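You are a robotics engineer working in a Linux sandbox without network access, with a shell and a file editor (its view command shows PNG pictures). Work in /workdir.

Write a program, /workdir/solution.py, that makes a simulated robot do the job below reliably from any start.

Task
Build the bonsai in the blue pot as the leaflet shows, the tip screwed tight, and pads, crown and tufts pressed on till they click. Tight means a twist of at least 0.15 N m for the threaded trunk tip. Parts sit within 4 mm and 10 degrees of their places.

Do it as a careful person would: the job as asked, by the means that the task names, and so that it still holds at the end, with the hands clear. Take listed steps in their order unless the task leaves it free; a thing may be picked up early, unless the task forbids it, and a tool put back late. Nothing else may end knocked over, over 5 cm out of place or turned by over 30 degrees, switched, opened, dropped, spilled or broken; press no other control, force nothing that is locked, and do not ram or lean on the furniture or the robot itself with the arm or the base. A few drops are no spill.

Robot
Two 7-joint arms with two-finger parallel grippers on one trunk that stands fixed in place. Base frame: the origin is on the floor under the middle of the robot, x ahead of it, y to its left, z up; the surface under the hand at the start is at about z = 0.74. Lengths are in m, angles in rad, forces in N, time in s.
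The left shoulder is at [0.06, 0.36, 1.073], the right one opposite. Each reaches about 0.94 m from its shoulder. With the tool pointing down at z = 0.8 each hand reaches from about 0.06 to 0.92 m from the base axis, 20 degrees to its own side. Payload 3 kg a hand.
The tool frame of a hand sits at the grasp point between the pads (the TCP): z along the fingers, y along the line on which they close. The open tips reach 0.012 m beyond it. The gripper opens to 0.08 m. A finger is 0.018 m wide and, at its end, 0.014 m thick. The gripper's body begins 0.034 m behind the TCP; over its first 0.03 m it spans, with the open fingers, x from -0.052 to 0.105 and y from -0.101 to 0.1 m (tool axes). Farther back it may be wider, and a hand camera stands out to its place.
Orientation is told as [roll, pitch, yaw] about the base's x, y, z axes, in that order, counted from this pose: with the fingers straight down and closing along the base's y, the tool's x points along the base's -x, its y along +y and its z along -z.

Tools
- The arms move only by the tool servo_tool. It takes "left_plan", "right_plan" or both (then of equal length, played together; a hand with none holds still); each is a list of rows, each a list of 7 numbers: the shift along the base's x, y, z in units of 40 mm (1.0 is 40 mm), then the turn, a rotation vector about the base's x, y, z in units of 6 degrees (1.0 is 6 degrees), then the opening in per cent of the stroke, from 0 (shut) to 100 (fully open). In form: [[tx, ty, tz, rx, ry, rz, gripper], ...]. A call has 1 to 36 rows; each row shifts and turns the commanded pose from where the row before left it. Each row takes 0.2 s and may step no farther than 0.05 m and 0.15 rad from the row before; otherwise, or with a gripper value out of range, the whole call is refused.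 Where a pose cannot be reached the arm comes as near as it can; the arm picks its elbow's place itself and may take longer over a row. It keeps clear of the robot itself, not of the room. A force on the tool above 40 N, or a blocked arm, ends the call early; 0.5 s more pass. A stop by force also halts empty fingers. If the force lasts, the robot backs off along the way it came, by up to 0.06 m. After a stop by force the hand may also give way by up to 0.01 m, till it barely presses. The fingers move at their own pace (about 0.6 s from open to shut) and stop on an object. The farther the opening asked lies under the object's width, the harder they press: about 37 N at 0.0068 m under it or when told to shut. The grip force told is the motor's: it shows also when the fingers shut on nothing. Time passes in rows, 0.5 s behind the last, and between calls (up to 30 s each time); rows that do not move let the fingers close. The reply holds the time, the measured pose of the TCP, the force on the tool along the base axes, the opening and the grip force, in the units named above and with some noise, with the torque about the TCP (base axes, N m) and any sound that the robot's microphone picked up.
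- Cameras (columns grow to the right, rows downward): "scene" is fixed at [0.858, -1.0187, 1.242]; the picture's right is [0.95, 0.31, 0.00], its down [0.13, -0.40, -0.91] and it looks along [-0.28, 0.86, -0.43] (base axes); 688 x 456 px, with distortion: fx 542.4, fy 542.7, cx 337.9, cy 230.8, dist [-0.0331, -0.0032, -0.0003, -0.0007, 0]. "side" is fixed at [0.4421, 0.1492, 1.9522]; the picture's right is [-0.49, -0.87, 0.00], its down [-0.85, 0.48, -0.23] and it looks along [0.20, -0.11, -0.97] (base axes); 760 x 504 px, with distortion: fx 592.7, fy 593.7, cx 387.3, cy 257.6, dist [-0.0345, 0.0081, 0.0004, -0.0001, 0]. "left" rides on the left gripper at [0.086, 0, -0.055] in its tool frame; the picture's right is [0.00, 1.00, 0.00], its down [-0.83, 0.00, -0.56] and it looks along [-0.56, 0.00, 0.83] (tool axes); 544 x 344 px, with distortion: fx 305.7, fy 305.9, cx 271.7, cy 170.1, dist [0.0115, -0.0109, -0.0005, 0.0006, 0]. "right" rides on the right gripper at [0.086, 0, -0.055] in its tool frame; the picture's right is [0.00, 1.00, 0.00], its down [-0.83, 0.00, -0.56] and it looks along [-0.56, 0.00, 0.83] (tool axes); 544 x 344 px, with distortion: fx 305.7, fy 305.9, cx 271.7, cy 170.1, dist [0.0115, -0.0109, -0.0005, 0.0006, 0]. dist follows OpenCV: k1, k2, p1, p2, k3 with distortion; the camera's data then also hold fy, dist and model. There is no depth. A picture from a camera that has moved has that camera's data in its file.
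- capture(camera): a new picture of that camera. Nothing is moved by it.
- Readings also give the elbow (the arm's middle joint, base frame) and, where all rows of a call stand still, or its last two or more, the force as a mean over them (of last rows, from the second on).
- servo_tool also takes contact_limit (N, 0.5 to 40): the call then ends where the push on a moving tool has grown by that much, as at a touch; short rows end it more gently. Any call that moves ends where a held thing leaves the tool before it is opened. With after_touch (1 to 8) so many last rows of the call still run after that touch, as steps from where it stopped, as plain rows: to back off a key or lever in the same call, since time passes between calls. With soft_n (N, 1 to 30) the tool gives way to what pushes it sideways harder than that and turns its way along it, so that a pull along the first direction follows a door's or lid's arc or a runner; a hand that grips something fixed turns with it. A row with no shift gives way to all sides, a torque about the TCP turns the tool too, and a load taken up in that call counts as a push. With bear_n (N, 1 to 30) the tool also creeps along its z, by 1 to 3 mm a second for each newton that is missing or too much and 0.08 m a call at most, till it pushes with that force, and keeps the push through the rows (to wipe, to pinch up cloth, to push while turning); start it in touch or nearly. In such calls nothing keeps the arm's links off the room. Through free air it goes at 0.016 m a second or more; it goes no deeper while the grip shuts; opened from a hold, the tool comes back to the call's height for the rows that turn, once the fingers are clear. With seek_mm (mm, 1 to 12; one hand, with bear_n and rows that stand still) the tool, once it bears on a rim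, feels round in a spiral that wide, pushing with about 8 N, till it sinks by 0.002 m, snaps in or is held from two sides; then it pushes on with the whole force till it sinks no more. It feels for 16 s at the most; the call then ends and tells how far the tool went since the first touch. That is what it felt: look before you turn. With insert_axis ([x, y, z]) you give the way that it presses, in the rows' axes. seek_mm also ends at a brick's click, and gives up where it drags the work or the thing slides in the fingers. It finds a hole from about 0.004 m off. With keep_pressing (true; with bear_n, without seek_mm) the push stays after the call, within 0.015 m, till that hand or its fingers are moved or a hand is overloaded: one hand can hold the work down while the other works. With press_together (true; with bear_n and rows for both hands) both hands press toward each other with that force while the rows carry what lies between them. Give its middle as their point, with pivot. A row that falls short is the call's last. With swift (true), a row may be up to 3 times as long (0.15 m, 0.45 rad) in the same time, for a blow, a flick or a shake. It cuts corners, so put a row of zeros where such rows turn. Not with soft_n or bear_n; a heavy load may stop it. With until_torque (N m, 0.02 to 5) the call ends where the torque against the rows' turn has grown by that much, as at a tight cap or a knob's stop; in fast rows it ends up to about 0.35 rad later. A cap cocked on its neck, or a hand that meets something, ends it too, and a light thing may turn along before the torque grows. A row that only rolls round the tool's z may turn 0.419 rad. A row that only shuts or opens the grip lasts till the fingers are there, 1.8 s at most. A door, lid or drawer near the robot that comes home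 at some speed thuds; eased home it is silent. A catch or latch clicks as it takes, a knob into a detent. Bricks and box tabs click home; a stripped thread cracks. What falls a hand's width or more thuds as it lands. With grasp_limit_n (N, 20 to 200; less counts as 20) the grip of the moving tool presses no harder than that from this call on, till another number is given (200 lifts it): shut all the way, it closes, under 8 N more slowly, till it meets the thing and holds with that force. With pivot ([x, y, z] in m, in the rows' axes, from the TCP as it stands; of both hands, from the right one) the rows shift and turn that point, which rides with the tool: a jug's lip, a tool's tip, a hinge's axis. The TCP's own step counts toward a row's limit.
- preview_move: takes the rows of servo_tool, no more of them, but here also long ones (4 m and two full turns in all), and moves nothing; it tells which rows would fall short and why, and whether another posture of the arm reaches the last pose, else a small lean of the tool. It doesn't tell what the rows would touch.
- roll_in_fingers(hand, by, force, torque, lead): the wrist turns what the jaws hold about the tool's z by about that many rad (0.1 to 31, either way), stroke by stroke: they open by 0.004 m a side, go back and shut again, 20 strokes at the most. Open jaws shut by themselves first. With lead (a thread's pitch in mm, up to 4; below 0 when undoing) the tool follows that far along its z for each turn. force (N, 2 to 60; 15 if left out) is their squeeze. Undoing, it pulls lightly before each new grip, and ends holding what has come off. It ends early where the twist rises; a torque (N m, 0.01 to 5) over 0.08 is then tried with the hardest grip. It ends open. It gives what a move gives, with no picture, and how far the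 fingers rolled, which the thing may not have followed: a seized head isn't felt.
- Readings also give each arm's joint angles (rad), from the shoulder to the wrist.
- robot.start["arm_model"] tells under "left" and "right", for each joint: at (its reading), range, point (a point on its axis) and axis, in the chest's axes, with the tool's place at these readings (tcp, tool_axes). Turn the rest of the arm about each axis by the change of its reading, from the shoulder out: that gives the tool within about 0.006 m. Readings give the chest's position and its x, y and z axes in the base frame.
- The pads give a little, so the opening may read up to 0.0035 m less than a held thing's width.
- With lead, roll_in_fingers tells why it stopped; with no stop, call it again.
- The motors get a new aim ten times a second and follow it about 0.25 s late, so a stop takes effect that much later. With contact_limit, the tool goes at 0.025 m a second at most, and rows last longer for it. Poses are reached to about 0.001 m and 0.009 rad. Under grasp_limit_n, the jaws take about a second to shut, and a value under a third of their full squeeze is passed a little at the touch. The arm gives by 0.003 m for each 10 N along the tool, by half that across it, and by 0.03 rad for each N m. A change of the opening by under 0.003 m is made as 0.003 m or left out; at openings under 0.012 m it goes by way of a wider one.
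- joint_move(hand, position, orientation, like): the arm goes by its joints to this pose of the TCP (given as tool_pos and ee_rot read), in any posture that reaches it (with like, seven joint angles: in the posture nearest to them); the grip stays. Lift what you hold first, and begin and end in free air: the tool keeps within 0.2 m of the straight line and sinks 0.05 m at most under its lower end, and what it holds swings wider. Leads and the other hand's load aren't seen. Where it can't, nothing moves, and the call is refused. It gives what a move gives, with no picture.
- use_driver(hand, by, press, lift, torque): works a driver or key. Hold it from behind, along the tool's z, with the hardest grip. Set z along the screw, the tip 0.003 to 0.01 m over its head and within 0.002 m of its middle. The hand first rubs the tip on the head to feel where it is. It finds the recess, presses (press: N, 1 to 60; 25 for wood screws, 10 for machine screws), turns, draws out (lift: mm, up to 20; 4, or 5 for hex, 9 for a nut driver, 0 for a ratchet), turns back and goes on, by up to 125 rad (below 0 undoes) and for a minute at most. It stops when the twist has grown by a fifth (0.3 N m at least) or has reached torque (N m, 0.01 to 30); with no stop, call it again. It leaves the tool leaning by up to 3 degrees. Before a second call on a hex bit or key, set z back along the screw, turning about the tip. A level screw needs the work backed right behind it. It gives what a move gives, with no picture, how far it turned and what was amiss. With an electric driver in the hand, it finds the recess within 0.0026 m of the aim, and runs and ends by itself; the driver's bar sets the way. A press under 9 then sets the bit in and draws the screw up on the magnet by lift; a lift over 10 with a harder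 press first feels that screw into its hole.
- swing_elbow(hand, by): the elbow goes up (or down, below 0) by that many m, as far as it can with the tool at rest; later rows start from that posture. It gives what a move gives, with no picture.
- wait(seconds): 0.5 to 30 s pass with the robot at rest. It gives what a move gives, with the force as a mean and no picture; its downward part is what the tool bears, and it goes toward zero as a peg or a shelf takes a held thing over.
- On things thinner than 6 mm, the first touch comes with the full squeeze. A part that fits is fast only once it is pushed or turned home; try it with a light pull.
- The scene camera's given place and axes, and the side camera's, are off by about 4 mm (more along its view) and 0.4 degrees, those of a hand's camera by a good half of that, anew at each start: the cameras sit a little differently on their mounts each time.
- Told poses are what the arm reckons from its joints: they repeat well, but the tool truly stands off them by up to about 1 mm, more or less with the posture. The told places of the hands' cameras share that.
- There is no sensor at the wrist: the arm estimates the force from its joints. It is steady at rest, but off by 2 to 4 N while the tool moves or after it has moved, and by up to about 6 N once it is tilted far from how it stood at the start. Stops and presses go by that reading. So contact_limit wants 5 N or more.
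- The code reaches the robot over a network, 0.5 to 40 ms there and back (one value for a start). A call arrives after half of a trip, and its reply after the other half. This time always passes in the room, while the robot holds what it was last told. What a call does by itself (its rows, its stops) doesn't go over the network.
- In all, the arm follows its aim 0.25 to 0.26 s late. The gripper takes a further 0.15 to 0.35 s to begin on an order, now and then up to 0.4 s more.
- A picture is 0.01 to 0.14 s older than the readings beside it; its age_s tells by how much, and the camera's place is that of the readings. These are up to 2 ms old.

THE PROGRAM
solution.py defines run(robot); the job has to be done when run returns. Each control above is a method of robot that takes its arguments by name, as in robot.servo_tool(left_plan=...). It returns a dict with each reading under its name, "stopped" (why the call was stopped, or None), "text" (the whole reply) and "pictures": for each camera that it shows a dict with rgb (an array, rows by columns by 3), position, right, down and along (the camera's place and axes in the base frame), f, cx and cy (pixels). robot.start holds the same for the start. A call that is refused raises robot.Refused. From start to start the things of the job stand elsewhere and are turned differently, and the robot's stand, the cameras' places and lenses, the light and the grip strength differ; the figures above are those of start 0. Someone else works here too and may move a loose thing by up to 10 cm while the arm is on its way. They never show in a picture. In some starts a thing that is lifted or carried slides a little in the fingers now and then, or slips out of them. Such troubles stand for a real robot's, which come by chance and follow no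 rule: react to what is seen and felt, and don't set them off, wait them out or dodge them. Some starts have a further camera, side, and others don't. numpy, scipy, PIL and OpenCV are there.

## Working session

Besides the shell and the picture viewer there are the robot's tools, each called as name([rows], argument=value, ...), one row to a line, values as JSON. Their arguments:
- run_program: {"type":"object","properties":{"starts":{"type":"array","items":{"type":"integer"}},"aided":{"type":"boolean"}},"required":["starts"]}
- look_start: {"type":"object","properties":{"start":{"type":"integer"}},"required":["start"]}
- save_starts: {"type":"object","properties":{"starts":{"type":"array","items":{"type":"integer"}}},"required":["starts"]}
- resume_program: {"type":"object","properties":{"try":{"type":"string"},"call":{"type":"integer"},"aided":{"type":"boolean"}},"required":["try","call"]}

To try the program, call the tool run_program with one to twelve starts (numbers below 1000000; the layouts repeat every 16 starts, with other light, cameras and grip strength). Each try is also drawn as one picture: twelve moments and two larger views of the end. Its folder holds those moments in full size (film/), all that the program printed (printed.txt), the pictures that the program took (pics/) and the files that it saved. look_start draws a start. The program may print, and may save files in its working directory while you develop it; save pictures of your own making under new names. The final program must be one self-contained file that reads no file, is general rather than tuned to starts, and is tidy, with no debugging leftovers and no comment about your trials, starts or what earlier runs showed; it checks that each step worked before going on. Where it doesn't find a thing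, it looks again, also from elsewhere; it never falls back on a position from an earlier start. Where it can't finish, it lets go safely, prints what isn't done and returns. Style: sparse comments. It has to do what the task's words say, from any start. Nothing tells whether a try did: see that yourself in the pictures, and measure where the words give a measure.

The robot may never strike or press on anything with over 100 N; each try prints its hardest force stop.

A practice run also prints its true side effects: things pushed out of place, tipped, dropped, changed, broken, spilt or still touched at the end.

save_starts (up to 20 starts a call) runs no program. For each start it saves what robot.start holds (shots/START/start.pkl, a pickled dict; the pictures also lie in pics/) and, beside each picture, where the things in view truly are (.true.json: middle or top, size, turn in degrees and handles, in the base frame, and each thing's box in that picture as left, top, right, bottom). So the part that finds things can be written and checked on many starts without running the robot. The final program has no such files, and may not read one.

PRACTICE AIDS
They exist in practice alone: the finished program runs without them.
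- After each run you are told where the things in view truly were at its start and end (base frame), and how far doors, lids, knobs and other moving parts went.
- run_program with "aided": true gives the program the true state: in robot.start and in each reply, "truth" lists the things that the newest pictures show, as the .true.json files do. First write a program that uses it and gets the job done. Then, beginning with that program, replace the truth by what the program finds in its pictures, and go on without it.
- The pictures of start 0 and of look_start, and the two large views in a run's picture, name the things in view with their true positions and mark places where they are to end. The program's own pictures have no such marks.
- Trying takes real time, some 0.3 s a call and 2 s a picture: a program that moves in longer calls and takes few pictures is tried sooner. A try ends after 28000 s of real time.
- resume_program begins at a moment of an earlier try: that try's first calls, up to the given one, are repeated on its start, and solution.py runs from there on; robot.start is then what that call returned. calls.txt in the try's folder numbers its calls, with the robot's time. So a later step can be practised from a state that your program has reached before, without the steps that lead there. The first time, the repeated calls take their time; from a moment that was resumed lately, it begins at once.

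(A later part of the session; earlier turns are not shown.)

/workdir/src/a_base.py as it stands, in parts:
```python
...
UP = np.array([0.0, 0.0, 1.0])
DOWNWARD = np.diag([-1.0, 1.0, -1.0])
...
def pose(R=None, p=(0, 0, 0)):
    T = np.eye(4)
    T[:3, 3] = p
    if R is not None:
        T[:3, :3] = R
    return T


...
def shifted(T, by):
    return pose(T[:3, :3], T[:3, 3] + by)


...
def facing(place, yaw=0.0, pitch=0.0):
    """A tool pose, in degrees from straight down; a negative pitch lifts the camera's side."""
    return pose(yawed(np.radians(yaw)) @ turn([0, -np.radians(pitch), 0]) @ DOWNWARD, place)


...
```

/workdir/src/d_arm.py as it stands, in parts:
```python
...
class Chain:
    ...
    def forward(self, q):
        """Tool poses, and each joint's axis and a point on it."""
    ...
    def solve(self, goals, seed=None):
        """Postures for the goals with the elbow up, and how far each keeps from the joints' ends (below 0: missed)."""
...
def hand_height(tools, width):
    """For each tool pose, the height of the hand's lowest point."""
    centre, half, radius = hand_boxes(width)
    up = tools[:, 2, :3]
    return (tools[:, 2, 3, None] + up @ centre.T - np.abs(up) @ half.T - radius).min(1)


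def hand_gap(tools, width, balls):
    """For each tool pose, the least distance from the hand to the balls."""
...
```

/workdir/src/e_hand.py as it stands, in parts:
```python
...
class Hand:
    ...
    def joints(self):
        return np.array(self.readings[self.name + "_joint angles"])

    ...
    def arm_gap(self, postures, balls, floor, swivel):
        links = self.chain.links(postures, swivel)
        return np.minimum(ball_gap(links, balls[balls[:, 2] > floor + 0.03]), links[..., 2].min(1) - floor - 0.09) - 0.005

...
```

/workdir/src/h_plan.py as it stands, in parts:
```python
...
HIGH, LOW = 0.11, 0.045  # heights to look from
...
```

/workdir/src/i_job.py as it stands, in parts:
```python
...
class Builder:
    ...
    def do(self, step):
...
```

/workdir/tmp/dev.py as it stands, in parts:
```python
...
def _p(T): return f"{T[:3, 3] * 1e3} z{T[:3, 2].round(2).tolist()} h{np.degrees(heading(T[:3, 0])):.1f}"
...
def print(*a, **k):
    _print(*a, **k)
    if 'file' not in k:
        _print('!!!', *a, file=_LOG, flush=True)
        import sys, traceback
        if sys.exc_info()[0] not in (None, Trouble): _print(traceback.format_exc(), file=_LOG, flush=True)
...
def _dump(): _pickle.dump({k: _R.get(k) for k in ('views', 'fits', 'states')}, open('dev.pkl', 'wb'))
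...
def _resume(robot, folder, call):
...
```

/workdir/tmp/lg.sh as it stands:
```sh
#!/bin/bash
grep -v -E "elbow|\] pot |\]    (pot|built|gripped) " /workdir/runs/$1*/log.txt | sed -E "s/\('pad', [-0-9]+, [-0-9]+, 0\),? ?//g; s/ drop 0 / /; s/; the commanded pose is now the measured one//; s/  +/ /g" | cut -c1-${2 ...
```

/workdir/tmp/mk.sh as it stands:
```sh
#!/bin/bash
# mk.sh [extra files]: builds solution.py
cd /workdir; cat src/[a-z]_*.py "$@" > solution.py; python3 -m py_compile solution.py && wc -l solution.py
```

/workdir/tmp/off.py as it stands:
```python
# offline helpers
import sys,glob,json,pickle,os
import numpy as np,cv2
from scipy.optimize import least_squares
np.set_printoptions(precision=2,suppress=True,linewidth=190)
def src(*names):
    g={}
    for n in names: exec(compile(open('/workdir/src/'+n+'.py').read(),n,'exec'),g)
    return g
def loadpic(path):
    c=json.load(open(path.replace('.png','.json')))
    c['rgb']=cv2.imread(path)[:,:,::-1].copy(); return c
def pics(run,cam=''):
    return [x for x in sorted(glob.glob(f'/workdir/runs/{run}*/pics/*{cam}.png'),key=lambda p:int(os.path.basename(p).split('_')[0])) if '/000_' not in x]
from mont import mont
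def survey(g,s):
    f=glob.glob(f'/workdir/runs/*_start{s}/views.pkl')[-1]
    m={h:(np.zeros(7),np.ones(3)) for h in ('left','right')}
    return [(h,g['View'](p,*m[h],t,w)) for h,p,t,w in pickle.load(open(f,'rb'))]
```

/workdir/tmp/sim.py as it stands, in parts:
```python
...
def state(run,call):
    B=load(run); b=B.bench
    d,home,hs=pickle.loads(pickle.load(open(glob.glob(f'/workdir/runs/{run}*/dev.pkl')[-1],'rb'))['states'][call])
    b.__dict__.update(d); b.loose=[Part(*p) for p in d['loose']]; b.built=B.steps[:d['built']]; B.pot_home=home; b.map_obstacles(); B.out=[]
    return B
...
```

```bash
cd /workdir/tmp; bash lg.sh 050 200 | grep -v -E "\] (part|held) " | head -150
```

```text
[86|11|c56] plan large rock right cost 1.06 lean 36 w 36 at [0. 0. 7.5] from [398.2 98. 765.3] z[-0.14, 0.57, -0.81] h-76.1 to [825. -74.2 763.4] z[0.4, 0.7, -0.59] h60.0
[120|12|c71] took large rock w 0.0334 grip 25.0
[139|14|c77] laid large rock [837.5 -52.5 759. ] z[-0.5, -0.87, 0.0] h-120.0
[139|15|c77] plan tuft right cost 0.32 lean -0 w 28 at [0. 0. 5.] from [385. -55. 754.3] z[0.0, 0.0, -1.0] h-140.0 to [385. -55. 754.3] z[0.0, 0.0, -1.0] h-140.0
[158|15|c88] took tuft w 0.0258 grip 25.0
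[158|15|c88] hand_over right giver [451.1 -14.3 941.3] z[-0.08, 0.99, -0.06] h180.0 taker [451. -6.5 941. ] z[-0.08, -0.99, -0.06] h-7.4
[183|16|c97] handed w 0.0262 F [[0.6, 2.3, 1.0], [-0.5, 1.8, 0.3]]
[203|16|c104] flipped tuft [ 477.5 -202.5 763.7] z[-0.0, 0.0, -1.0] h-40.0
[203|30|c104] plan red right cost 2.83 lean 15 w 13 at [-55.1 69.3 34.7] from [491.9 301.6 783.4] z[-0.09, 0.24, -0.97] h-65.2 to [ 641.3 -456. 807. ] z[0.7, -0.7, -0.14] h23.8
[244|30|c120] took red w 0.0106 grip 25.3
[264|34|c125] laid red [ 612.5 -547.5 776. ] z[-0.76, 0.64, -0.1] h-130.0
[264|38|c125] plan blue left cost 0.93 lean -0 w 35 at [0. 0. 2.5] from [385.6 207.2 765.2] z[-0.05, 0.01, -1.0] h26.3 to [385.6 207.2 765.2] z[-0.05, 0.01, -1.0] h26.3
[291|38|c138] took blue w 0.0324 grip 24.9
[291|38|c138] hand_over left giver [448.5 16.9 942.5] z[-0.07, -1.0, -0.04] h-7.3 taker [473.8 -1.4 995.4] z[-0.07, 1.0, -0.04] h-174.9
[323|39|c151] handed w 0.0076 F [[-0.1, -0.3, 1.0], [0.1, 0.0, -2.4]]
[337|40|c157] flipped blue [ 447.5 -562.5 782. ] z[0.05, -0.09, -0.99] h120.0
[337|47|c157] plan white left cost 3.46 lean -41 w 13 at [ 19.2 -42.7 40.3] from [694.5 355.2 769.6] z[0.3, 0.61, -0.73] h65.6 to [ 500.1 -243.5 813.3] z[0.92, 0.11, -0.36] h118.4
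[363|47|c171] took white w 0.0108 grip 25.3
[380|50|c176] laid white [ 537.5 -262.5 760.2] z[-0.93, 0.34, -0.17] h-20.0
[444|61|c213] inspect tuft [ 477.7 -202.6 760.8] z[0.0, 0.0, -1.0] h-179.1 False True 27
[463|62|c221] inspect large rock [835.2 -60.5 763.1] z[-0.53, -0.76, -0.37] h53.6 False True 30
[463|62|c221] loose 20 [('crown', 395, -248, 0), ('tuft', 478, -203, 180), ('tuft', 753, 62, 0), ('yellow', 452, 491, 8), ('orange', 518, 240, 2), ('red', 613, -549, 97), ('blue', 450, -556, 173), ('w
[463|71|c221] >> shift_pot [0. 0. 0.]mm [0. 0. 0.]deg
[463|71|c221] >> make_room 
[463|71|c221] >> move_aside ('tuft', array([ 477.7, -202.6]))
[463|72|c221] plan tuft left cost 2.44 lean 180 w 28 at [0. 0. 2.5] from [ 477.7 -202.6 754.3] z[0.0, 0.0, -1.0] h-168.5 to [ 477.7 -202.6 754.3] z[0.0, 0.0, -1.0] h-168.5
[500|72|c237] took tuft w 0.026 grip 25.0
[500|72|c237] hand_over left giver [450.1 -6.8 940.3] z[-0.0, -1.0, 0.0] h179.7 taker [450. -14. 940.3] z[-0.0, 1.0, 0.0] h26.6
[530|73|c253] handed w 0.026 F [[-0.1, 0.1, 0.4], [-1.9, -1.4, -3.1]]
[610|84|c300] inspect tuft [ 626.4 -322.5 740.3] z[0.0, 0.0, 1.0] h0.0 True True 48
[635|85|c311] inspect large rock [835.3 -60.3 762.3] z[-0.55, -0.76, -0.36] h53.3 False True 51
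[635|85|c311] loose 20 [('crown', 395, -250, 0), ('tuft', 753, 62, 0), ('tuft', 626, -323, 0), ('yellow', 452, 490, 9), ('orange', 519, 241, 1), ('red', 615, -549, 97), ('blue', 450, -556, 173), ('whi
[635|85|c311] >> move_aside ('red', array([ 614.8, -548.9]))
[635|86|c311] plan red right cost 2.11 lean 15 w 13 at [-55.1 69.3 34.7] from [ 650.3 -463.8 800.8] z[0.63, -0.77, -0.14] h8.9 to [ 836.4 -467.8 773.6] z[0.09, -0.24, -0.97] h110.0
[658|86|c324] took red w 0.0108 grip 25.2
[742|97|c366] inspect large rock [835.4 -59.1 762.3] z[-0.53, -0.79, -0.3] h49.2 False True 68
[742|97|c366] loose 20 [('crown', 395, -245, 0), ('tuft', 753, 62, 0), ('tuft', 625, -323, 0), ('red', 927, -508, 7), ('yellow', 452, 490, 9), ('orange', 519, 241, 1), ('blue', 450, -556, 173), ('whit
[742|97|c366] >> move_aside ('blue', array([ 449.5, -555.7]))
[742|98|c366] plan blue right cost 2.88 lean 171 w 9 at [ 46.8 -34.1 19.2] from [ 509.3 -553.9 774.7] z[-0.0, 0.11, -0.99] h144.5 to [ 509.3 -553.9 774.7] z[-0.0, 0.11, -0.99] h144.5
!!! large rock: the blue slipped out
[828|107|c422] inspect large rock [834.9 -60.3 763.6] z[-0.51, -0.79, -0.35] h42.9 False True 85
[828|107|c422] loose 20 [('crown', 395, -245, 0), ('tuft', 625, -323, 0), ('tuft', 753, 62, 0), ('red', 929, -508, 8), ('yellow', 453, 491, 9), ('orange', 519, 241, 0), ('blue', 478, -558, 173), ('whi
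[828|115|c422] >> shift_pot [0. 0. 0.]mm [0. 0. 0.]deg
[828|115|c422] >> make_room 
[828|115|c422] >> move_aside ('blue', array([ 478.3, -558. ]))
[828|115|c422] plan blue right cost 2.88 lean 171 w 9 at [ 46.8 -34.1 19.2] from [ 536. -573.7 773.3] z[0.02, 0.11, -0.99] h127.6 to [ 536. -573.7 773.3] z[0.02, 0.11, -0.99] h127.6
[853|115|c432] took blue w 0.0076 grip 24.8
[853|115|c432] hand_over right giver [473.6 -1.3 995.1] z[-0.07, 1.0, -0.03] h-175.0 taker [448.3 16.6 942.3] z[-0.07, -1.0, -0.04] h-7.1
[880|116|c443] handed w 0.0327 F [[0.8, 2.1, 0.5], [-0.2, 1.0, 0.5]]
[962|126|c496] inspect large rock [835. -59.7 763. ] z[-0.49, -0.8, -0.35] h54.2 False True 103
[962|126|c496] loose 20 [('crown', 395, -248, 0), ('tuft', 753, 62, 0), ('tuft', 625, -323, 0), ('red', 929, -509, 8), ('yellow', 452, 490, 8), ('blue', 581, 537, 10), ('orange', 519, 241, 1), ('white
[962|126|c496] >> move_aside ('white', array([ 551.2, -234.2]))
[962|130|c496] >> move_aside ('pad', array([ 585., -200.]))
[962|131|c496] plan pad right cost 0.27 lean -0 w 52 at [0. 0. 5.] from [ 585. -200. 754.3] z[0.0, 0.0, -1.0] h180.0 to [ 670. -247.5 754.3] z[0.0, 0.0, -1.0] h180.0
[983|131|c508] took pad w 0.0485 grip 25.0
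[994|131|c515] >> move_aside ('white', array([ 551.2, -234.2]))
[994|136|c515] plan white left cost 3.50 lean -141 w 10 at [34.9 0.5 16.9] from [ 556.8 -194.6 760. ] z[-0.25, -0.25, -0.94] h-114.6 to [ 556.8 -194.6 760. ] z[-0.25, -0.25, -0.94] h-114.6
[1023|137|c531] took white w 0.0094 grip 25.1
[1023|137|c531] hand_over left giver [ 541.2 16.9 1075.9] z[-0.62, -0.73, -0.27] h-27.4 taker [ 558.7 -11.9 1051.7] z[-0.62, 0.73, -0.27] h5.1
[1065|140|c545] handed w 0.0299 F [[0.5, 0.5, 0.6], [-0.3, -0.4, -0.3]]
[1140|150|c589] inspect large rock [835.2 -59.5 762. ] z[-0.51, -0.81, -0.3] h55.5 False True 123
[1140|150|c589] loose 20 [('crown', 393, -248, 0), ('tuft', 625, -323, 0), ('tuft', 753, 62, 0), ('red', 931, -508, 8), ('yellow', 451, 490, 9), ('blue', 580, 537, 9), ('white', 523, -531, 1), ('orang
[1140|150|c589] >> move_aside ('large rock', array([835.2, -59.5]))
[1140|156|c589] plan large rock right cost 0.66 lean 55 w 36 at [0. 0. 2.5] from [824.5 -76.6 757.7] z[0.42, 0.67, -0.61] h57.9 to [ 535. -207. 766.4] z[0.0, 0.44, -0.9] h-90.0
[1160|156|c600] took large rock w 0.0331 grip 24.8
[1160|157|c601] right stopped: stopped in row 7 (right hand): the held thing left the tool | heard None F [-1.2, -1.3, -1.0] w 0.0 z 0.8319 []
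[1162|157|c601] travel right [266.9 125.1 21.2]mm [ -34.3 -100.5 140.6]deg ik [0.19, 0.37, 0.07, 2.36, 0.99, 0.51, -2.21] real [0.24, 0.92, 0.12, 1.43, 1.34, 0.46, 0.87]
!!! large rock: the large rock slipped out
[1212|164|c631] travel right [ 0.3 1.2 -0.3]mm [-0. -0.2 -0. ]deg ik [0.59, 0.8, -0.34, 1.77, 0.13, 0.03, -2.85] real [0.15, 0.77, 0.06, 1.67, -1.01, 0.18, -2.0]
[1223|165|c636] inspect large rock [ 828.8 -164.5 740.3] z[0.0, 0.0, 1.0] h0.0 True True 140
[1223|165|c636] loose 20 [('crown', 395, -248, 0), ('tuft', 753, 62, 0), ('tuft', 625, -323, 0), ('red', 929, -508, 8), ('yellow', 453, 490, 8), ('blue', 582, 537, 10), ('white', 523, -531, 2), ('oran
[1223|173|c636] >> shift_pot [0. 0. 0.]mm [0. 0. 0.]deg
[1223|173|c636] >> make_room 
[1223|180|c636] >> move_aside ('tip', array([716.7, 110.5]))
[1223|188|c636] plan tip left cost 2.58 lean 100 w 31 at [3.5 0.2 4.4] from [719.5 122.4 758.1] z[-0.13, -0.02, -0.99] h-120.9 to [ 532.6 -227.2 757.9] z[0.13, 0.22, -0.97] h60.0
[1270|188|c650] took tip w 0.0246 grip 24.9
[1323|195|c685] loose 20 [('crown', 395, -248, 0), ('tuft', 753, 62, 0), ('tuft', 625, -323, 0), ('red', 927, -507, 7), ('yellow', 452, 491, 8), ('blue', 581, 537, 10), ('white', 523, -531, 1), ('oran
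[1323|198|c685] == 0 large rock
[1323|200|c685] plan large rock right cost 0.58 lean -8 w 36 at [0. 0. 7.5] from [ 828.3 -162.5 766.8] z[0.14, -0.01, -0.99] h-2.6 to [559.4 -51.1 802.9] z[-0.1, -0.09, -0.99] h-138.4
[1351|201|c696] took large rock w 0.0343 grip 24.9
[1366|201|c709] lowered to -0.5 (asked -2) off [-0.4 0.4 -0.5]mm [-0.2 0.2 -0.2]deg F [-3.0, -1.2, 3.5] w 0.0343
[1369|201|c711] >> confirm 
[1369|201|c712] == 1 medium rock
[1369|210|c712] plan medium rock right cost 0.78 lean -0 w 28 at [0. 0. 7.5] from [447. 36.8 762.9] z[0.0, -0.0, -1.0] h-178.9 to [620.5 -58.3 800.3] z[0.0, 0.0, -1.0] h-90.0
[1392|210|c725] took medium rock w 0.0253 grip 25.4
[1405|211|c736] lowered to -1.4 (asked -2) off [ 0.5 0.2 -1.4]mm [ 0.2 -0.2 -0.4]deg F [-3.1, -1.3, 5.5] w 0.0253
[1408|211|c738] >> confirm 
[1408|211|c739] == 2 small rock
[1408|224|c739] plan small rock left cost 1.30 lean -0 w 22 at [0. 0. 7.5] from [442.7 -57.4 760.7] z[-0.0, -0.0, -1.0] h167.2 to [553.6 86.2 798.3] z[0.0, 0.0, -1.0] h130.0
[1444|225|c754] took small rock w 0.0202 grip 25.2
[1454|225|c763] lowered to -1.0 (asked -2) off [-0.1 -0.3 -1. ]mm [-0.4 0.1 0. ]deg F [0.1, 1.9, 3.4] w 0.02
[1457|225|c765] >> confirm 
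[1457|225|c766] == 3 tuft
[1457|227|c766] plan tuft left cost 1.22 lean -8 w 28 at [0. 0. 7.5] from [753.2 63.3 756.8] z[-0.09, -0.11, -0.99] h-130.0 to [550.7 -10.1 803.1] z[0.07, 0.12, -0.99] h60.0
[1476|227|c778] took tuft w 0.026 grip 24.8
[1492|228|c788] lowered to 5.8 (asked -2) off [ 0. -0.3 5.8]mm [ 0. 0. -0.1]deg F [-0.7, -0.4, -0.3] w 0.026
[1492|228|c789] left stopped: stopped in row 3 (left hand): it sank and bears again, or is held from two sides | heard None F [-1.3, 0.5, 4.8] w 0.026 z 0.8043 [(' first touch', [-0.0032, 0.0001, 0.0]
[1499|228|c789] pressed 19 seek 6 off [-3.2 -0.3 0.2]mm [-0.1 -0.4 -0.1]deg F [-1.3, 0.5, 4.8] w 0.026
[1499|228|c790] left stopped: None | heard snap F [-8.6, 7.0, 25.6] w 0.026 z 0.8029 []
[1501|228|c790] pressed 24 seek 0 off [-3. -0.3 -1.2]mm [-0.2 -0.6 0.1]deg F [-8.6, 7.0, 25.6] w 0.026
[1505|228|c792] == 4 tuft
[1505|230|c792] plan tuft right cost 0.90 lean -0 w 28 at [0. 0. 7.5] from [ 625. -322.5 756.8] z[0.0, 0.0, -1.0] h-170.0 to [550.4 50.8 803.1] z[0.0, 0.0, -1.0] h-50.0
[1526|231|c804] took tuft w 0.026 grip 24.7
[1542|231|c815] lowered to 6.7 (asked -2) off [0. 0.4 6.7]mm [-0.2 -0.1 -0.2]deg F [-1.2, 0.8, -1.0] w 0.026
[1542|231|c816] right stopped: stopped in row 3 (right hand): it sank and bears again, or is held from two sides | heard snap F [-2.0, 0.9, 2.7] w 0.026 z 0.8013 [(' first touch', [-0.0008, 0.0002, -0
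[1544|231|c816] pressed 19 seek 6 off [-0.8 0.6 -1.7]mm [-0. -0.6 -0.3]deg F [-2.0, 0.9, 2.7] w 0.026
[1547|231|c818] == 5 red section
[1547|232|c818] plan red right cost 2.19 lean -41 w 41 at [0. 0. 5.] drop 39 from [ 919.7 -508.3 761. ] z[0.71, 0.21, -0.67] h23.9 to [603.7 27.8 815.6] z[0.23, -0.62, -0.75] h-69.6
[1571|232|c831] took red w 0.0391 grip 25.2
[1591|233|c839] lowered to 38.0 (asked 39) off [-0.4 -0.1 38. ]mm [-0.1 -0.1 -0.1]deg F [-1.2, -0.1, 2.4] w 0.0391
[1596|233|c841] >> confirm 
[1596|233|c842] >> straighten 0.7
[1596|233|c842] == 6 yellow section
[1596|234|c842] plan yellow left cost 1.84 lean -41 w 38 at [ 0. 0. 11.] drop 7 from [448.3 500.6 764.5] z[0.33, -0.66, -0.67] h-54.1 to [603.1 14.9 846.1] z[0.11, 0.65, -0.75] h80.5
[1616|234|c854] left stopped: stopped in row 6 (left hand): the held thing left the tool | heard None F [-1.0, 0.8, 0.1] w 0.0 z 0.8041 []
!!! yellow section: the yellow slipped out
[1654|241|c882] loose 14 [('crown', 395, -248, 0), ('yellow', 451, 495, 5), ('blue', 582, 538, 9), ('white', 523, -532, 1), ('orange', 520, 240, 1), ('tip', 544, -212, 112)]
[1654|242|c882] >> shift_pot [0. 0. 0.]mm [0. 0. 0.]deg
[1654|242|c882] >> make_room 
[1654|245|c882] == 6 yellow section
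[1654|245|c882] plan yellow left cost 2.02 lean -41 w 38 at [ 0. 0. 11.] drop 7 from [445.4 503. 760.6] z[0.37, -0.61, -0.7] h-64.9 to [601.8 15.6 846.1] z[0.22, 0.62, -0.76] h70.6
[1682|245|c892] took yellow w 0.0345 grip 25.0
[1700|245|c899] lowered to 7.6 (asked 7) off [-0. 0.3 7.6]mm [ 0.2 -0.1 -0.1]deg F [-1.1, 0.5, 1.1] w 0.0345
[1705|245|c901] >> confirm 
[1705|246|c902] >> straighten 0.0
[1705|246|c902] == 7 blue section
[1705|246|c902] plan blue left cost 1.11 lean -41 w 35 at [0. 0. 8.] from [587. 537.7 759.6] z[-0.33, 0.43, -0.84] h118.7 to [601.1 17.5 869.9] z[0.57, 0.33, -0.75] h30.5
[1719|246|c911] took blue w 0.0324 grip 25.2
[1719|246|c912] left stopped: stopped in row 5 (left hand): the held thing left the tool | heard None F [-0.7, -0.8, 0.0] w 0.0 z 0.8461 []
[1721|246|c912] travel left [ 27.6 438.1 -223.1]mm [-8. 7.3 74.4]deg ik [0.73, 0.19, -0.02, 1.93, -0.86, 0.95, -1.41] real [0.02, 0.52, -0.06, 1.96, -0.62, 0.95, -0.93]
!!! blue section: the blue slipped out
[1756|253|c940] loose 13 [('crown', 395, -248, 0), ('blue', 595, 526, 9), ('white', 523, -532, 2), ('orange', 519, 241, 1), ('tip', 544, -213, 113)]
[1756|255|c940] >> shift_pot [0. 0. 0.]mm [0. 0. 0.]deg
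[1756|255|c940] >> make_room 
[1756|257|c940] == 7 blue section
[1756|257|c940] plan blue left cost 1.23 lean -41 w 35 at [0. 0. 8.] from [598.7 525.1 758.9] z[-0.15, 0.51, -0.85] h102.3 to [601.1 18. 869.5] z[0.62, 0.23, -0.75] h20.5
[1785|258|c953] took blue w 0.0322 grip 25.2
[1802|258|c961] lowered to 1.5 (asked -2) off [-0.3 -0.3 1.5]mm [-0.1 -0. -0. ]deg F [-3.8, 0.5, 6.4] w 0.0322
[1806|258|c963] >> confirm 
[1806|258|c964] >> straighten -0.1
[1806|258|c964] == 8 white section
[1806|258|c964] plan white right cost 0.50 lean -0 w 32 at [0. 0. 2.5] drop 21 from [ 523.7 -532.9 755.9] z[0.03, -0.0, -1.0] h-147.9 to [605.8 23.8 892.3] z[0.0, 0.0, -1.0] h-59.6
[1827|258|c975] took white w 0.0304 grip 25.3
[1841|259|c983] lowered to 21.4 (asked 21) off [-0.1 -0.4 21.4]mm [0.2 0.2 0.2]deg F [-0.7, 0.5, 1.5] w 0.0304
[1845|259|c985] >> confirm 
[1845|259|c986] >> straighten -0.2
[1845|259|c986] == 9 orange section
[1845|260|c986] plan orange left cost 0.34 lean -0 w 30 at [0. 0. 5.] from [517.5 240.4 768.3] z[0.01, 0.02, -1.0] h-173.0 to [604.1 24.1 920.8] z[0.0, 0.0, -1.0] h90.4
[1864|260|c998] took orange w 0.0265 grip 24.8
[1877|261|c1006] lowered to 1.0 (asked -2) off [ 0.4 -0.1 1. ]mm [-0.3 -0.2 0. ]deg F [-1.9, 2.3, 5.2] w 0.0265
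```

View /workdir/runs/050_start103/film.png

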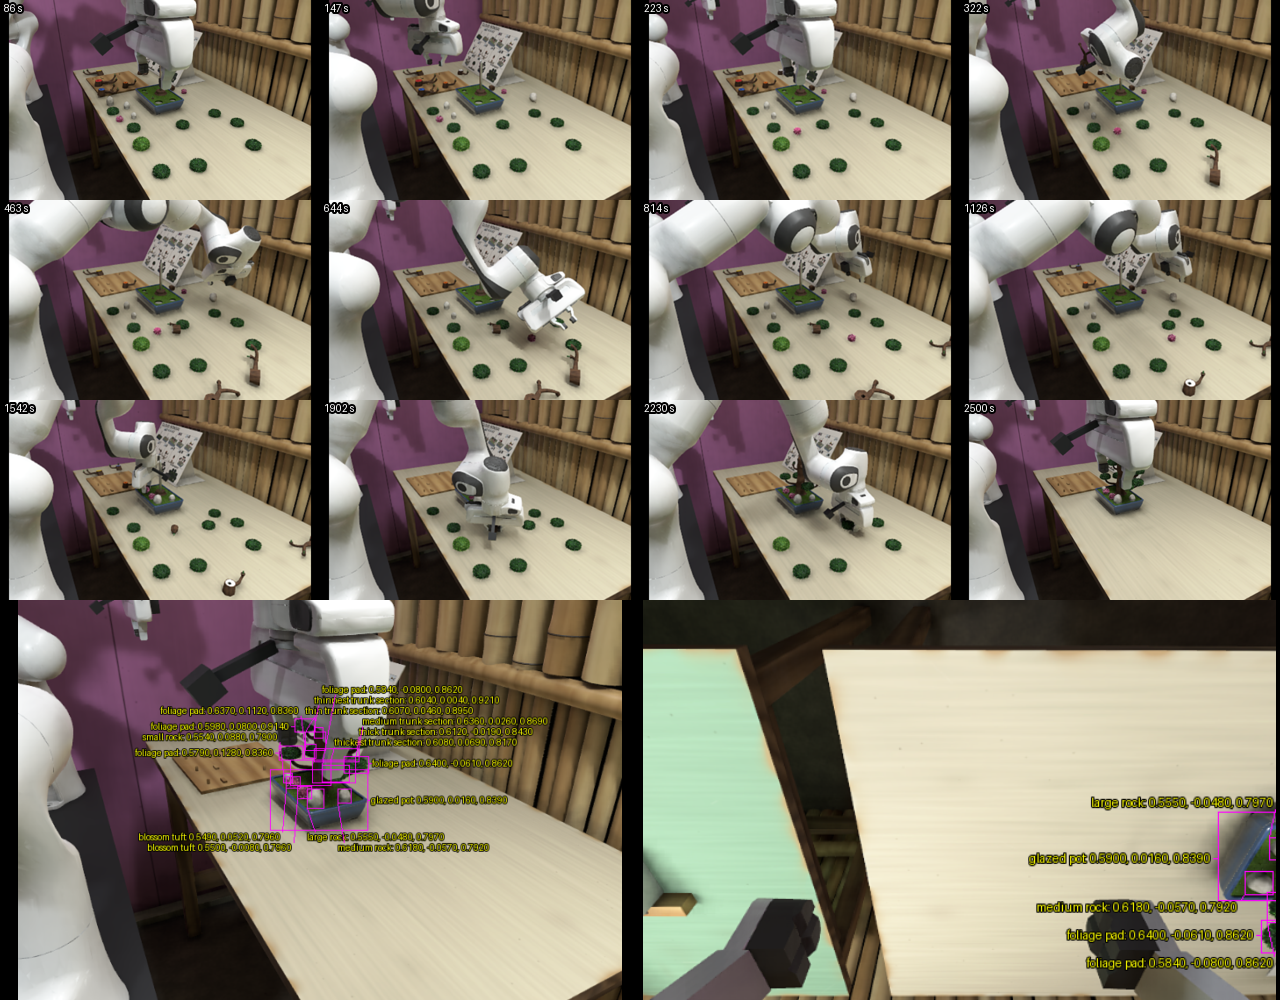

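```bash
cd /workdir/tmp; grep -n -B12 -A22 "no clear way" ../runs/050*/log.txt | cut -c1-260; grep -c "no clear way" ../runs/0[34]*/log.txt | grep -v ":0"
```

```text
435-[2386|281|c1253]   took pad w 0.049 grip 24.7
436-[2390|281|c1255]    held [267] [0.9 0.2 1. ]mm [ 0. -1.  0.]deg share 0.93 n92 last 0.93 n92
437-[2390|281|c1255]    pot [267] [-0.1  0.2 -0.2]mm [ 0.  -0.1  0.1]deg share 0.85 n437 last 0.85 n437
438-[2390|281|c1255]    built [267] [-0.2 -0.2 -0.1]mm [ 0.  -0.  -0.5]deg share 0.93 n42 last 0.93 n42
439-[2393|282|c1259]    held [268] [0.3 0.1 1.2]mm [ 0.  -0.3 -0. ]deg share 0.89 n91 last 0.89 n91
440-[2393|282|c1259]    pot [267, 268] [ 0.1 -0.1 -0.1]mm [ 0.  -0.1 -0.1]deg share 0.86 n938 last 0.86 n496
441-[2393|282|c1259]    built [267, 268] [-0.3 -0.2 -0. ]mm [ 0.  -0.1 -0.1]deg share 0.96 n75 last 1.00 n33
442-[2396|282|c1261]   lowered to 1.7 (asked -2) off [0.2 0.1 1.7]mm [-0.2  0.   0.2]deg F [-1.2, -1.7, 7.5] w 0.049
443-[2396|282|c1262]     right stopped: None | heard snap F [-5.0, -5.0, 18.6] w 0.049 z 0.944 []
444-[2398|282|c1262]   pressed 19 seek 0 off [-0.   0.2  0.5]mm [-0.2  0.   0.2]deg F [-5.0, -5.0, 18.6] w 0.049
445-[2402|282|c1264] == 19 crown on the tip
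446-[2402|283|c1264] plan crown left cost 0.59 lean -0 w 58 at [0.  0.  2.5] drop 0 from [ 395.  -247.5  753.8] z[0.0, 0.0, -1.0] h180.0 to [606.   24.3 971.3] z[0.0, 0.0, -1.0] h90.0
447:!!! crown on the tip: no clear way for the left arm
448-[2426|285|c1277]     elbow 2 left [0.08, 0.42, 0.44, 1.47, -0.06, 1.51, 0.51] [0.08, 0.42, 0.44, 1.47, -0.05, 1.51, 0.51]
449-[2447|290|c1295] pot [590.3  16.2 739.5] z[-0.0, 0.0, 1.0] h-89.6 mounts [array([ 0.8, -0.2, -2.7,  2.2,  1.8, -2.5,  0.5]), array([ 2. , -0.4, -0.6,  0.4,  0.5, -3.2, -0.3])]
450-[2447|290|c1295] loose 1 [('crown', 395, -250, 0)]
451-[2447|290|c1295] >> shift_pot [0. 0. 0.]mm [0. 0. 0.]deg
452-[2447|290|c1295] >> make_room 
453-[2447|290|c1295] == 19 crown on the tip
454-[2447|292|c1295] plan crown left cost 0.61 lean -0 w 58 at [0.  0.  2.5] drop 0 from [ 395.  -250.   753.8] z[0.0, 0.0, -1.0] h180.0 to [606.   24.5 970.5] z[0.0, -0.0, -1.0] h87.3
455-[2467|292|c1300]     elbow 2 left [0.68, 0.76, 0.48, 1.59, -0.42, 0.9, 1.31] [0.87, 0.71, 0.24, 1.6, -0.21, 0.86, 1.19]
456-[2467|292|c1301]    part [281] [-1.4  2.7 -0.1]mm [-0.  0. -0.]deg share 1.00 n118 last 1.00 n118
457-[2470|292|c1305]    part [281, 282] [-0.2  0.1 -0.4]mm [-0.  0. -0.]deg share 0.99 n280 last 0.98 n162
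458-[2479|292|c1312]   took crown w 0.055 grip 25.2
459-[2483|292|c1314]    held [283] [0.5 0.  0.4]mm [ 0.   0.1 -0. ]deg share 1.00 n71 last 1.00 n71
460-[2483|292|c1314]    pot [283] [-0.4 -0.1 -0. ]mm [ 0.  -0.  -0.1]deg share 0.90 n330 last 0.90 n330
461-[2483|292|c1314]    built [283] [ 0.1 -0.2  0.1]mm [0. 0. 0.]deg share 0.80 n25 last 0.80 n25
462-[2484|292|c1316]    held [284] [0.2 0.1 0.9]mm [ 0.  -0.4  0. ]deg share 0.92 n71 last 0.92 n71
463-[2484|292|c1316]    pot [283, 284] [ 0.1  0.2 -0.3]mm [ 0. -0.  0.]deg share 0.92 n748 last 0.93 n412
464-[2484|293|c1316]    built [283, 284] [ 0.  -0.2  0.1]mm [ 0.  -0.   0.1]deg share 0.92 n60 last 1.00 n33
465-[2490|293|c1320]   lowered to 5.5 (asked -2) off [0.1 0.9 5.5]mm [ 0.1  0.1 -0.2]deg F [-1.0, 2.0, -0.6] w 0.055
466-[2490|293|c1321]     left stopped: stopped in row 3 (left hand): it sank and bears again, or is held from two sides; the commanded pose is now the measured one | heard snap F [-0.2, 1.7, 0.4] w 0.055 z 0.9702 [(' first touch', [-0.0001, 0.0003, -0.001])]
467-[2492|293|c1321]   pressed 19 seek 6 off [-0.2  1.1 -1. ]mm [-0.1  0.4  0.1]deg F [-0.2, 1.7, 0.4] w 0.055
468-!!! The bonsai is built.
../runs/030_start69/log.txt:2
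```

```bash
cd /workdir/tmp; cat > r4.py <<'EOF'
from sim import *
B=state('050_start103',1264); b=B.bench; h=B.hands[0]
goal=facing((.395,-.2475,.7538+HIGH),0); goal=pose(DOWNWARD,goal[:3,3])
def spare(h,start,q0,goal,balls,floor,width=.067):
    balls=np.vstack([balls,h.off_limits]); n=len(balls)-len(h.off_limits)
    for height in floor + np.arange(0.06, 0.45, 0.03):
        ends = np.array([shifted(T, UP * max(0, height - T[2, 3])) for T in (start, goal)])
        first, last = h.chain.solve(ends[:1], q0)[0], h.chain.solve(ends[1:])[0]
        postures = first + np.linspace(0, 1, int(np.abs(last - first).max() / 0.03) + 3)[:, None] * (last - first)
        tools = h.chain.forward(postures)[0]
        r=[hand_gap(tools, width, balls[:n]),hand_gap(tools, width, balls[n:]), hand_height(tools, width) - floor, h.arm_gap(postures, balls[:n], floor, 0.3),h.arm_gap(postures, balls[n:], floor, 0.3)]
        print(round(height-floor,2),[(round(x.min()*1e3),round(x.argmin()/len(x),2)) for x in r])
spare(h,h.home,h.chain.solve(h.home[None])[0][0],goal,b.balls(),b.floor)
EOF
python3 r4.py; grep -n "^126[0-9]\|^127[0-2]" ../runs/050*/calls.txt
```

```text
0.06 [(40, np.float64(0.75)), (61, np.float64(0.98)), (111, np.float64(0.98)), (169, np.float64(0.85)), (42, np.float64(0.98))]
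0.09 [(40, np.float64(0.75)), (61, np.float64(0.98)), (111, np.float64(0.98)), (169, np.float64(0.85)), (42, np.float64(0.98))]
0.12 [(40, np.float64(0.75)), (61, np.float64(0.98)), (111, np.float64(0.98)), (169, np.float64(0.85)), (42, np.float64(0.98))]
0.15 [(52, np.float64(0.77)), (45, np.float64(0.98)), (138, np.float64(0.98)), (187, np.float64(0.87)), (37, np.float64(0.98))]
0.18 [(69, np.float64(0.79)), (27, np.float64(0.98)), (168, np.float64(0.98)), (208, np.float64(0.87)), (36, np.float64(0.98))]
0.21 [(100, np.float64(0.0)), (15, np.float64(0.98)), (198, np.float64(0.98)), (230, np.float64(0.87)), (39, np.float64(0.98))]
0.24 [(100, np.float64(0.0)), (3, np.float64(0.98)), (228, np.float64(0.98)), (253, np.float64(0.87)), (36, np.float64(0.98))]
0.27 [(100, np.float64(0.0)), (-3, np.float64(0.98)), (258, np.float64(0.98)), (276, np.float64(0.87)), (24, np.float64(0.98))]
0.3 [(100, np.float64(0.0)), (-3, np.float64(0.98)), (288, np.float64(0.98)), (298, np.float64(0.81)), (10, np.float64(0.98))]
0.33 [(100, np.float64(0.0)), (-2, np.float64(0.98)), (318, np.float64(0.98)), (320, np.float64(0.79)), (1, np.float64(0.98))]
0.36 [(100, np.float64(0.0)), (-3, np.float64(0.98)), (348, np.float64(0.0)), (346, np.float64(0.79)), (0, np.float64(0.98))]
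0.39 [(100, np.float64(0.0)), (-3, np.float64(0.98)), (378, np.float64(0.0)), (375, np.float64(0.81)), (6, np.float64(0.98))]
0.42 [(100, np.float64(0.0)), (0, np.float64(0.98)), (408, np.float64(0.0)), (401, np.float64(0.9)), (19, np.float64(0.98))]
0.45 [(100, np.float64(0.0)), (8, np.float64(0.98)), (438, np.float64(0.0)), (412, np.float64(0.98)), (36, np.float64(0.98))]
1260:1260 2393.9 s servo_tool
1261:1261 2396.4 s servo_tool
1262:1262 2398.4 s servo_tool
1263:1263 2400.6 s servo_tool
1264:1264 2402.3 s servo_tool
1265:1265 2408.7 s servo_tool
1266:1266 2414.9 s servo_tool
1267:1267 2416.8 s swing_elbow
1268:1268 2416.8 s capture
1269:1269 2418.7 s servo_tool
1270:1270 2418.8 s capture
1271:1271 2420.5 s servo_tool
1272:1272 2420.5 s capture
```

```bash
cd /workdir; cp tmp/x2.py tmp/x2_stress.py; cat > tmp/x2.py <<'EOF'
def run(robot):
    B=_resume(robot,'050_start103',1264); b=B.bench
    for h in B.hands: print(h.name,h.joints,_p(h.tool),h.width,h.opening,h.part)
    try:
        try: B.do(B.steps[-1])
        except Trouble as e:
            print(e); import traceback; print(traceback.format_exc())
            for h in B.hands: print(h.name,h.joints.round(3).tolist(),_p(h.tool),h.width,h.opening,h.part)
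    finally: _dump()
EOF
bash tmp/mk.sh tmp/dev.py tmp/x2.py
```

```text
2557 solution.py
```

resume_program(try="050_start103", call=1264)

```text
start 103: the program ran to its end; ended at 2272 s after 3 calls; force stops 0; side effects: none; picture: runs/051_start103/film.png
truly, at the start (base frame, m): glazed pot middle [0.591, 0.015, 0.839], turned -89.0 degrees; large rock middle [0.396, 0.103, 0.76], turned -67.0 degrees; medium rock middle [0.449, 0.036, 0.755], turned -103.0 degrees; small rock middle [0.444, -0.059, 0.753], turned -47.0 degrees; thickest trunk section middle [0.446, 0.329, 0.768], turned -176.0 degrees; thick trunk section middle [0.419, 0.521, 0.759], turned 131.0 degrees; medium trunk section middle [0.415, 0.209, 0.767], turned -94.0 degrees; thin trunk section middle [0.678, 0.39, 0.759], turned 104.0 degrees; thinnest trunk section middle [0.539, 0.241, 0.768], turned 7.0 degrees; blossom tuft middle [0.385, -0.054, 0.75], turned -159.0 degrees; blossom tuft middle [0.754, 0.062, 0.75], turned 133.0 degrees; foliage pad middle [0.382, 0.023, 0.75], turned -76.0 degrees; foliage pad middle [0.411, -0.137, 0.75], turned -92.0 degrees; foliage pad middle [0.585, -0.2, 0.75], turned 57.0 degrees; foliage pad middle [0.748, -0.184, 0.75], turned 63.0 degrees; foliage pad middle [0.395, -0.392, 0.75], turned -96.0 degrees
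truly, at the end (base frame, m): glazed pot middle [0.589, 0.015, 0.839], turned -89.0 degrees; large rock middle [0.828, -0.07, 0.754], turned -135.0 degrees; medium rock middle [0.449, 0.036, 0.755], turned -103.0 degrees; small rock middle [0.554, 0.087, 0.79], turned -82.0 degrees; thickest trunk section middle [0.878, -0.502, 0.755], turned -1.0 degrees; thick trunk section middle [0.409, 0.534, 0.755], turned 148.0 degrees; medium trunk section middle [0.483, -0.547, 0.753], turned 103.0 degrees; thin trunk section middle [0.543, -0.543, 0.758], turned -178.0 degrees; thinnest trunk section middle [0.539, 0.241, 0.768], turned 7.0 degrees; blossom tuft middle [0.607, -0.28, 0.75], turned -4.0 degrees; blossom tuft middle [0.55, -0.01, 0.796], turned -38.0 degrees; foliage pad middle [0.382, 0.023, 0.75], turned -76.0 degrees; foliage pad middle [0.411, -0.137, 0.75], turned -92.0 degrees; foliage pad middle [0.669, -0.247, 0.75], turned 57.0 degrees; foliage pad middle [0.748, -0.184, 0.75], turned 63.0 degrees; foliage pad middle [0.395, -0.392, 0.75], turned -96.0 degrees
left [ 1.4  1.2 -0.9  0.6  0.   2.2  0.1] [ 438.6 -171.2 1043. ] z[0.19, 0.8, -0.58] h154.2 0.0564 0.0565 None
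right [ 1.2 -1.  -0.5  2.4 -0.7  1.2 -2.7] [ 420.2 -226.1 1279.4] z[0.53, 0.17, -0.83] h25.8 0.0575 0.057 None
the right arm fell short
Traceback (most recent call last):
  File "solution.py", line 2553, in run
    try: B.do(B.steps[-1])
         ~~~~^^^^^^^^^^^^^
  File "solution.py", line 2406, in g
    return after(f, self, *a, **k)
  File "solution.py", line 2509, in _do
    _log('==', self.steps.index(step), step.name); _R['states'][_R['calls']] = _state(self); f(self, step)
                                                                                             ~^^^^^^^^^^^^
  File "solution.py", line 2327, in do
    hand = self.place(step)
  File "solution.py", line 2273, in place
    plan = self.fetch(step)
  File "solution.py", line 2156, in fetch
    if plan and self.take(part, plan):
                ~~~~~~~~~^^^^^^^^^^^^
  File "solution.py", line 2406, in g
    return after(f, self, *a, **k)
  File "solution.py", line 2478, in _take
    r = f(self, part, p)
  File "solution.py", line 1939, in take
    self.move(hand, shifted(part.T @ inverse(hold.T), UP * HIGH))
    ~~~~~~~~~^^^^^^^^^^^^^^^^^^^^^^^^^^^^^^^^^^^^^^^^^^^^^^^^^^^^
  File "solution.py", line 1732, in move
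    self.park(self.other(hand))
    ~~~~~~~~~^^^^^^^^^^^^^^^^^^
  File "solution.py", line 1729, in park
    hand.travel(hand.home, self.bench.balls(), self.bench.floor)
    ~~~~~~~~~~~^^^^^^^^^^^^^^^^^^^^^^^^^^^^^^^^^^^^^^^^^^^^^^^^^
  File "solution.py", line 930, in travel
    self.run_through(tools, goal)
    ~~~~~~~~~~~~~~~~^^^^^^^^^^^^^
  File "solution.py", line 2406, in g
    return after(f, self, *a, **k)
  File "solution.py", line 2519, in _rt
    try: f(self, tools, goal)
         ~^^^^^^^^^^^^^^^^^^^
  File "solution.py", line 952, in run_through
    raise Trouble(f"the {self.name} arm fell short")
<run_path>.Trouble: the right arm fell short

left [1.426, 1.206, -0.927, 0.557, 0.042, 2.171, 0.126] [ 438.6 -171.1 1043. ] z[0.19, 0.8, -0.58] h154.2 0.0564 0.0665 None
right [0.412, -0.885, -0.141, 2.55, -0.202, 1.002, -2.52] [ 426.3 -283.9 1236.6] z[0.45, 0.08, -0.89] h-17.4 0.0575 0.057 None
```

```bash
cd /workdir; grep -n -E "== 1[5-9]|plan |elbow|travel" runs/050*/log.txt | tail -22 | cut -c1-230; sed -n 1236,1250p runs/050*/calls.txt; ls runs/050*/
```

```text
343:[2141|270|c1091]     elbow 3 left [-2.49, 1.28, 2.33, 2.7, -0.76, 1.6, 0.33] [-2.83, 1.02, 2.53, 2.73, -0.52, 1.37, 0.08]
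344:[2141|270|c1091]     travel left [0.3 0.  1. ]mm [-0.3  0.2 -0.2]deg ik [-0.4, -0.84, -0.02, 2.77, -0.02, 1.21, -0.4] real [-2.83, 1.02, 2.53, 2.73, -0.52, 1.37, 0.08]
348:[2164|272|c1105]     elbow 3 right [0.46, 0.62, 0.38, 1.45, -0.24, 1.11, -1.56] [0.46, 0.62, 0.38, 1.45, -0.24, 1.12, -1.56]
359:[2176|272|c1115] plan pad right cost 0.28 lean -0 w 52 at [0. 0. 5.] drop 0 from [ 747.5 -185.   754.3] z[0.0, 0.0, -1.0] h-130.0 to [584.4 -81.5 865.8] z[0.0, 0.0, -1.0] h-70.0
373:[2217|274|c1142] plan pad right cost 0.29 lean -0 w 52 at [0. 0. 5.] drop 0 from [ 670.  -247.5  754.3] z[0.0, 0.0, -1.0] h180.0 to [639.7 -63.2 865.8] z[0.0, 0.0, -1.0] h160.0
386:[2250|275|c1166] == 15 pad on the blue section
387:[2250|275|c1166] plan pad right cost 0.26 lean -0 w 52 at [0. 0. 5.] drop 0 from [ 777.5 -282.5  754.3] z[0.0, 0.0, -1.0] h180.0 to [680.   -3.5 891.8] z[0.0, 0.0, -1.0] h-20.0
391:[2270|275|c1180]     elbow 3 right [0.12, 0.65, 0.55, 1.38, -0.35, 1.21, -2.08] [0.25, 0.61, 0.37, 1.38, -0.23, 1.19, -2.15]
401:[2284|276|c1190] == 16 pad on the blue section
402:[2284|276|c1190] plan pad right cost 0.34 lean -0 w 52 at [0. 0. 5.] drop 0 from [ 505.  -417.5  754.3] z[0.0, 0.0, -1.0] h100.0 to [675.9  53.5 891.8] z[0.0, 0.0, -1.0] h-110.0
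406:[2311|277|c1205]     elbow 3 right [0.35, 0.71, 0.37, 1.22, -0.25, 1.25, -0.51] [0.35, 0.72, 0.37, 1.22, -0.25, 1.25, -0.52]
416:[2325|277|c1216] == 17 pad on the white section
417:[2325|279|c1216] plan pad right cost 1.01 lean -0 w 52 at [0. 0. 5.] drop 0 from [ 395.  -392.5  754.3] z[0.0, 0.0, -1.0] h80.0 to [597.7  80.2 917.8] z[-0.0, 0.0, -1.0] h-60.0
421:[2358|280|c1234]     elbow 3 right [0.22, 0.56, 0.61, 1.47, -0.33, 1.22, -1.22] [0.34, 0.53, 0.45, 1.47, -0.24, 1.2, -1.27]
431:[2370|281|c1243] == 18 pad on the orange section
432:[2370|281|c1243] plan pad right cost 0.23 lean -0 w 52 at [0. 0. 5.] drop 0 from [ 725.  -417.5  754.3] z[0.0, 0.0, -1.0] h180.0 to [597.9 -27.9 943.8] z[0.0, 0.0, -1.0] h-70.0
445:[2402|282|c1264] == 19 crown on the tip
446:[2402|283|c1264] plan crown left cost 0.59 lean -0 w 58 at [0.  0.  2.5] drop 0 from [ 395.  -247.5  753.8] z[0.0, 0.0, -1.0] h180.0 to [606.   24.3 971.3] z[0.0, 0.0, -1.0] h90.0
448:[2426|285|c1277]     elbow 2 left [0.08, 0.42, 0.44, 1.47, -0.06, 1.51, 0.51] [0.08, 0.42, 0.44, 1.47, -0.05, 1.51, 0.51]
453:[2447|290|c1295] == 19 crown on the tip
454:[2447|292|c1295] plan crown left cost 0.61 lean -0 w 58 at [0.  0.  2.5] drop 0 from [ 395.  -250.   753.8] z[0.0, 0.0, -1.0] h180.0 to [606.   24.5 970.5] z[0.0, -0.0, -1.0] h87.3
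455:[2467|292|c1300]     elbow 2 left [0.68, 0.76, 0.48, 1.59, -0.42, 0.9, 1.31] [0.87, 0.71, 0.24, 1.6, -0.21, 0.86, 1.19]
1236 2360.1 s servo_tool
1237 2360.8 s servo_tool
1238 2360.8 s capture
1239 2362.1 s servo_tool
1240 2364.6 s servo_tool
1241 2366.5 s servo_tool
1242 2368.0 s servo_tool
1243 2369.8 s servo_tool
1244 2374.4 s servo_tool
1245 2376.3 s servo_tool
1246 2376.3 s capture
1247 2377.8 s servo_tool
1248 2377.8 s capture
1249 2378.7 s servo_tool
1250 2381.4 s servo_tool
bench.pkl
calls.txt
dev.pkl
film
film.png
log.txt
pics
printed.txt
solution.py
```

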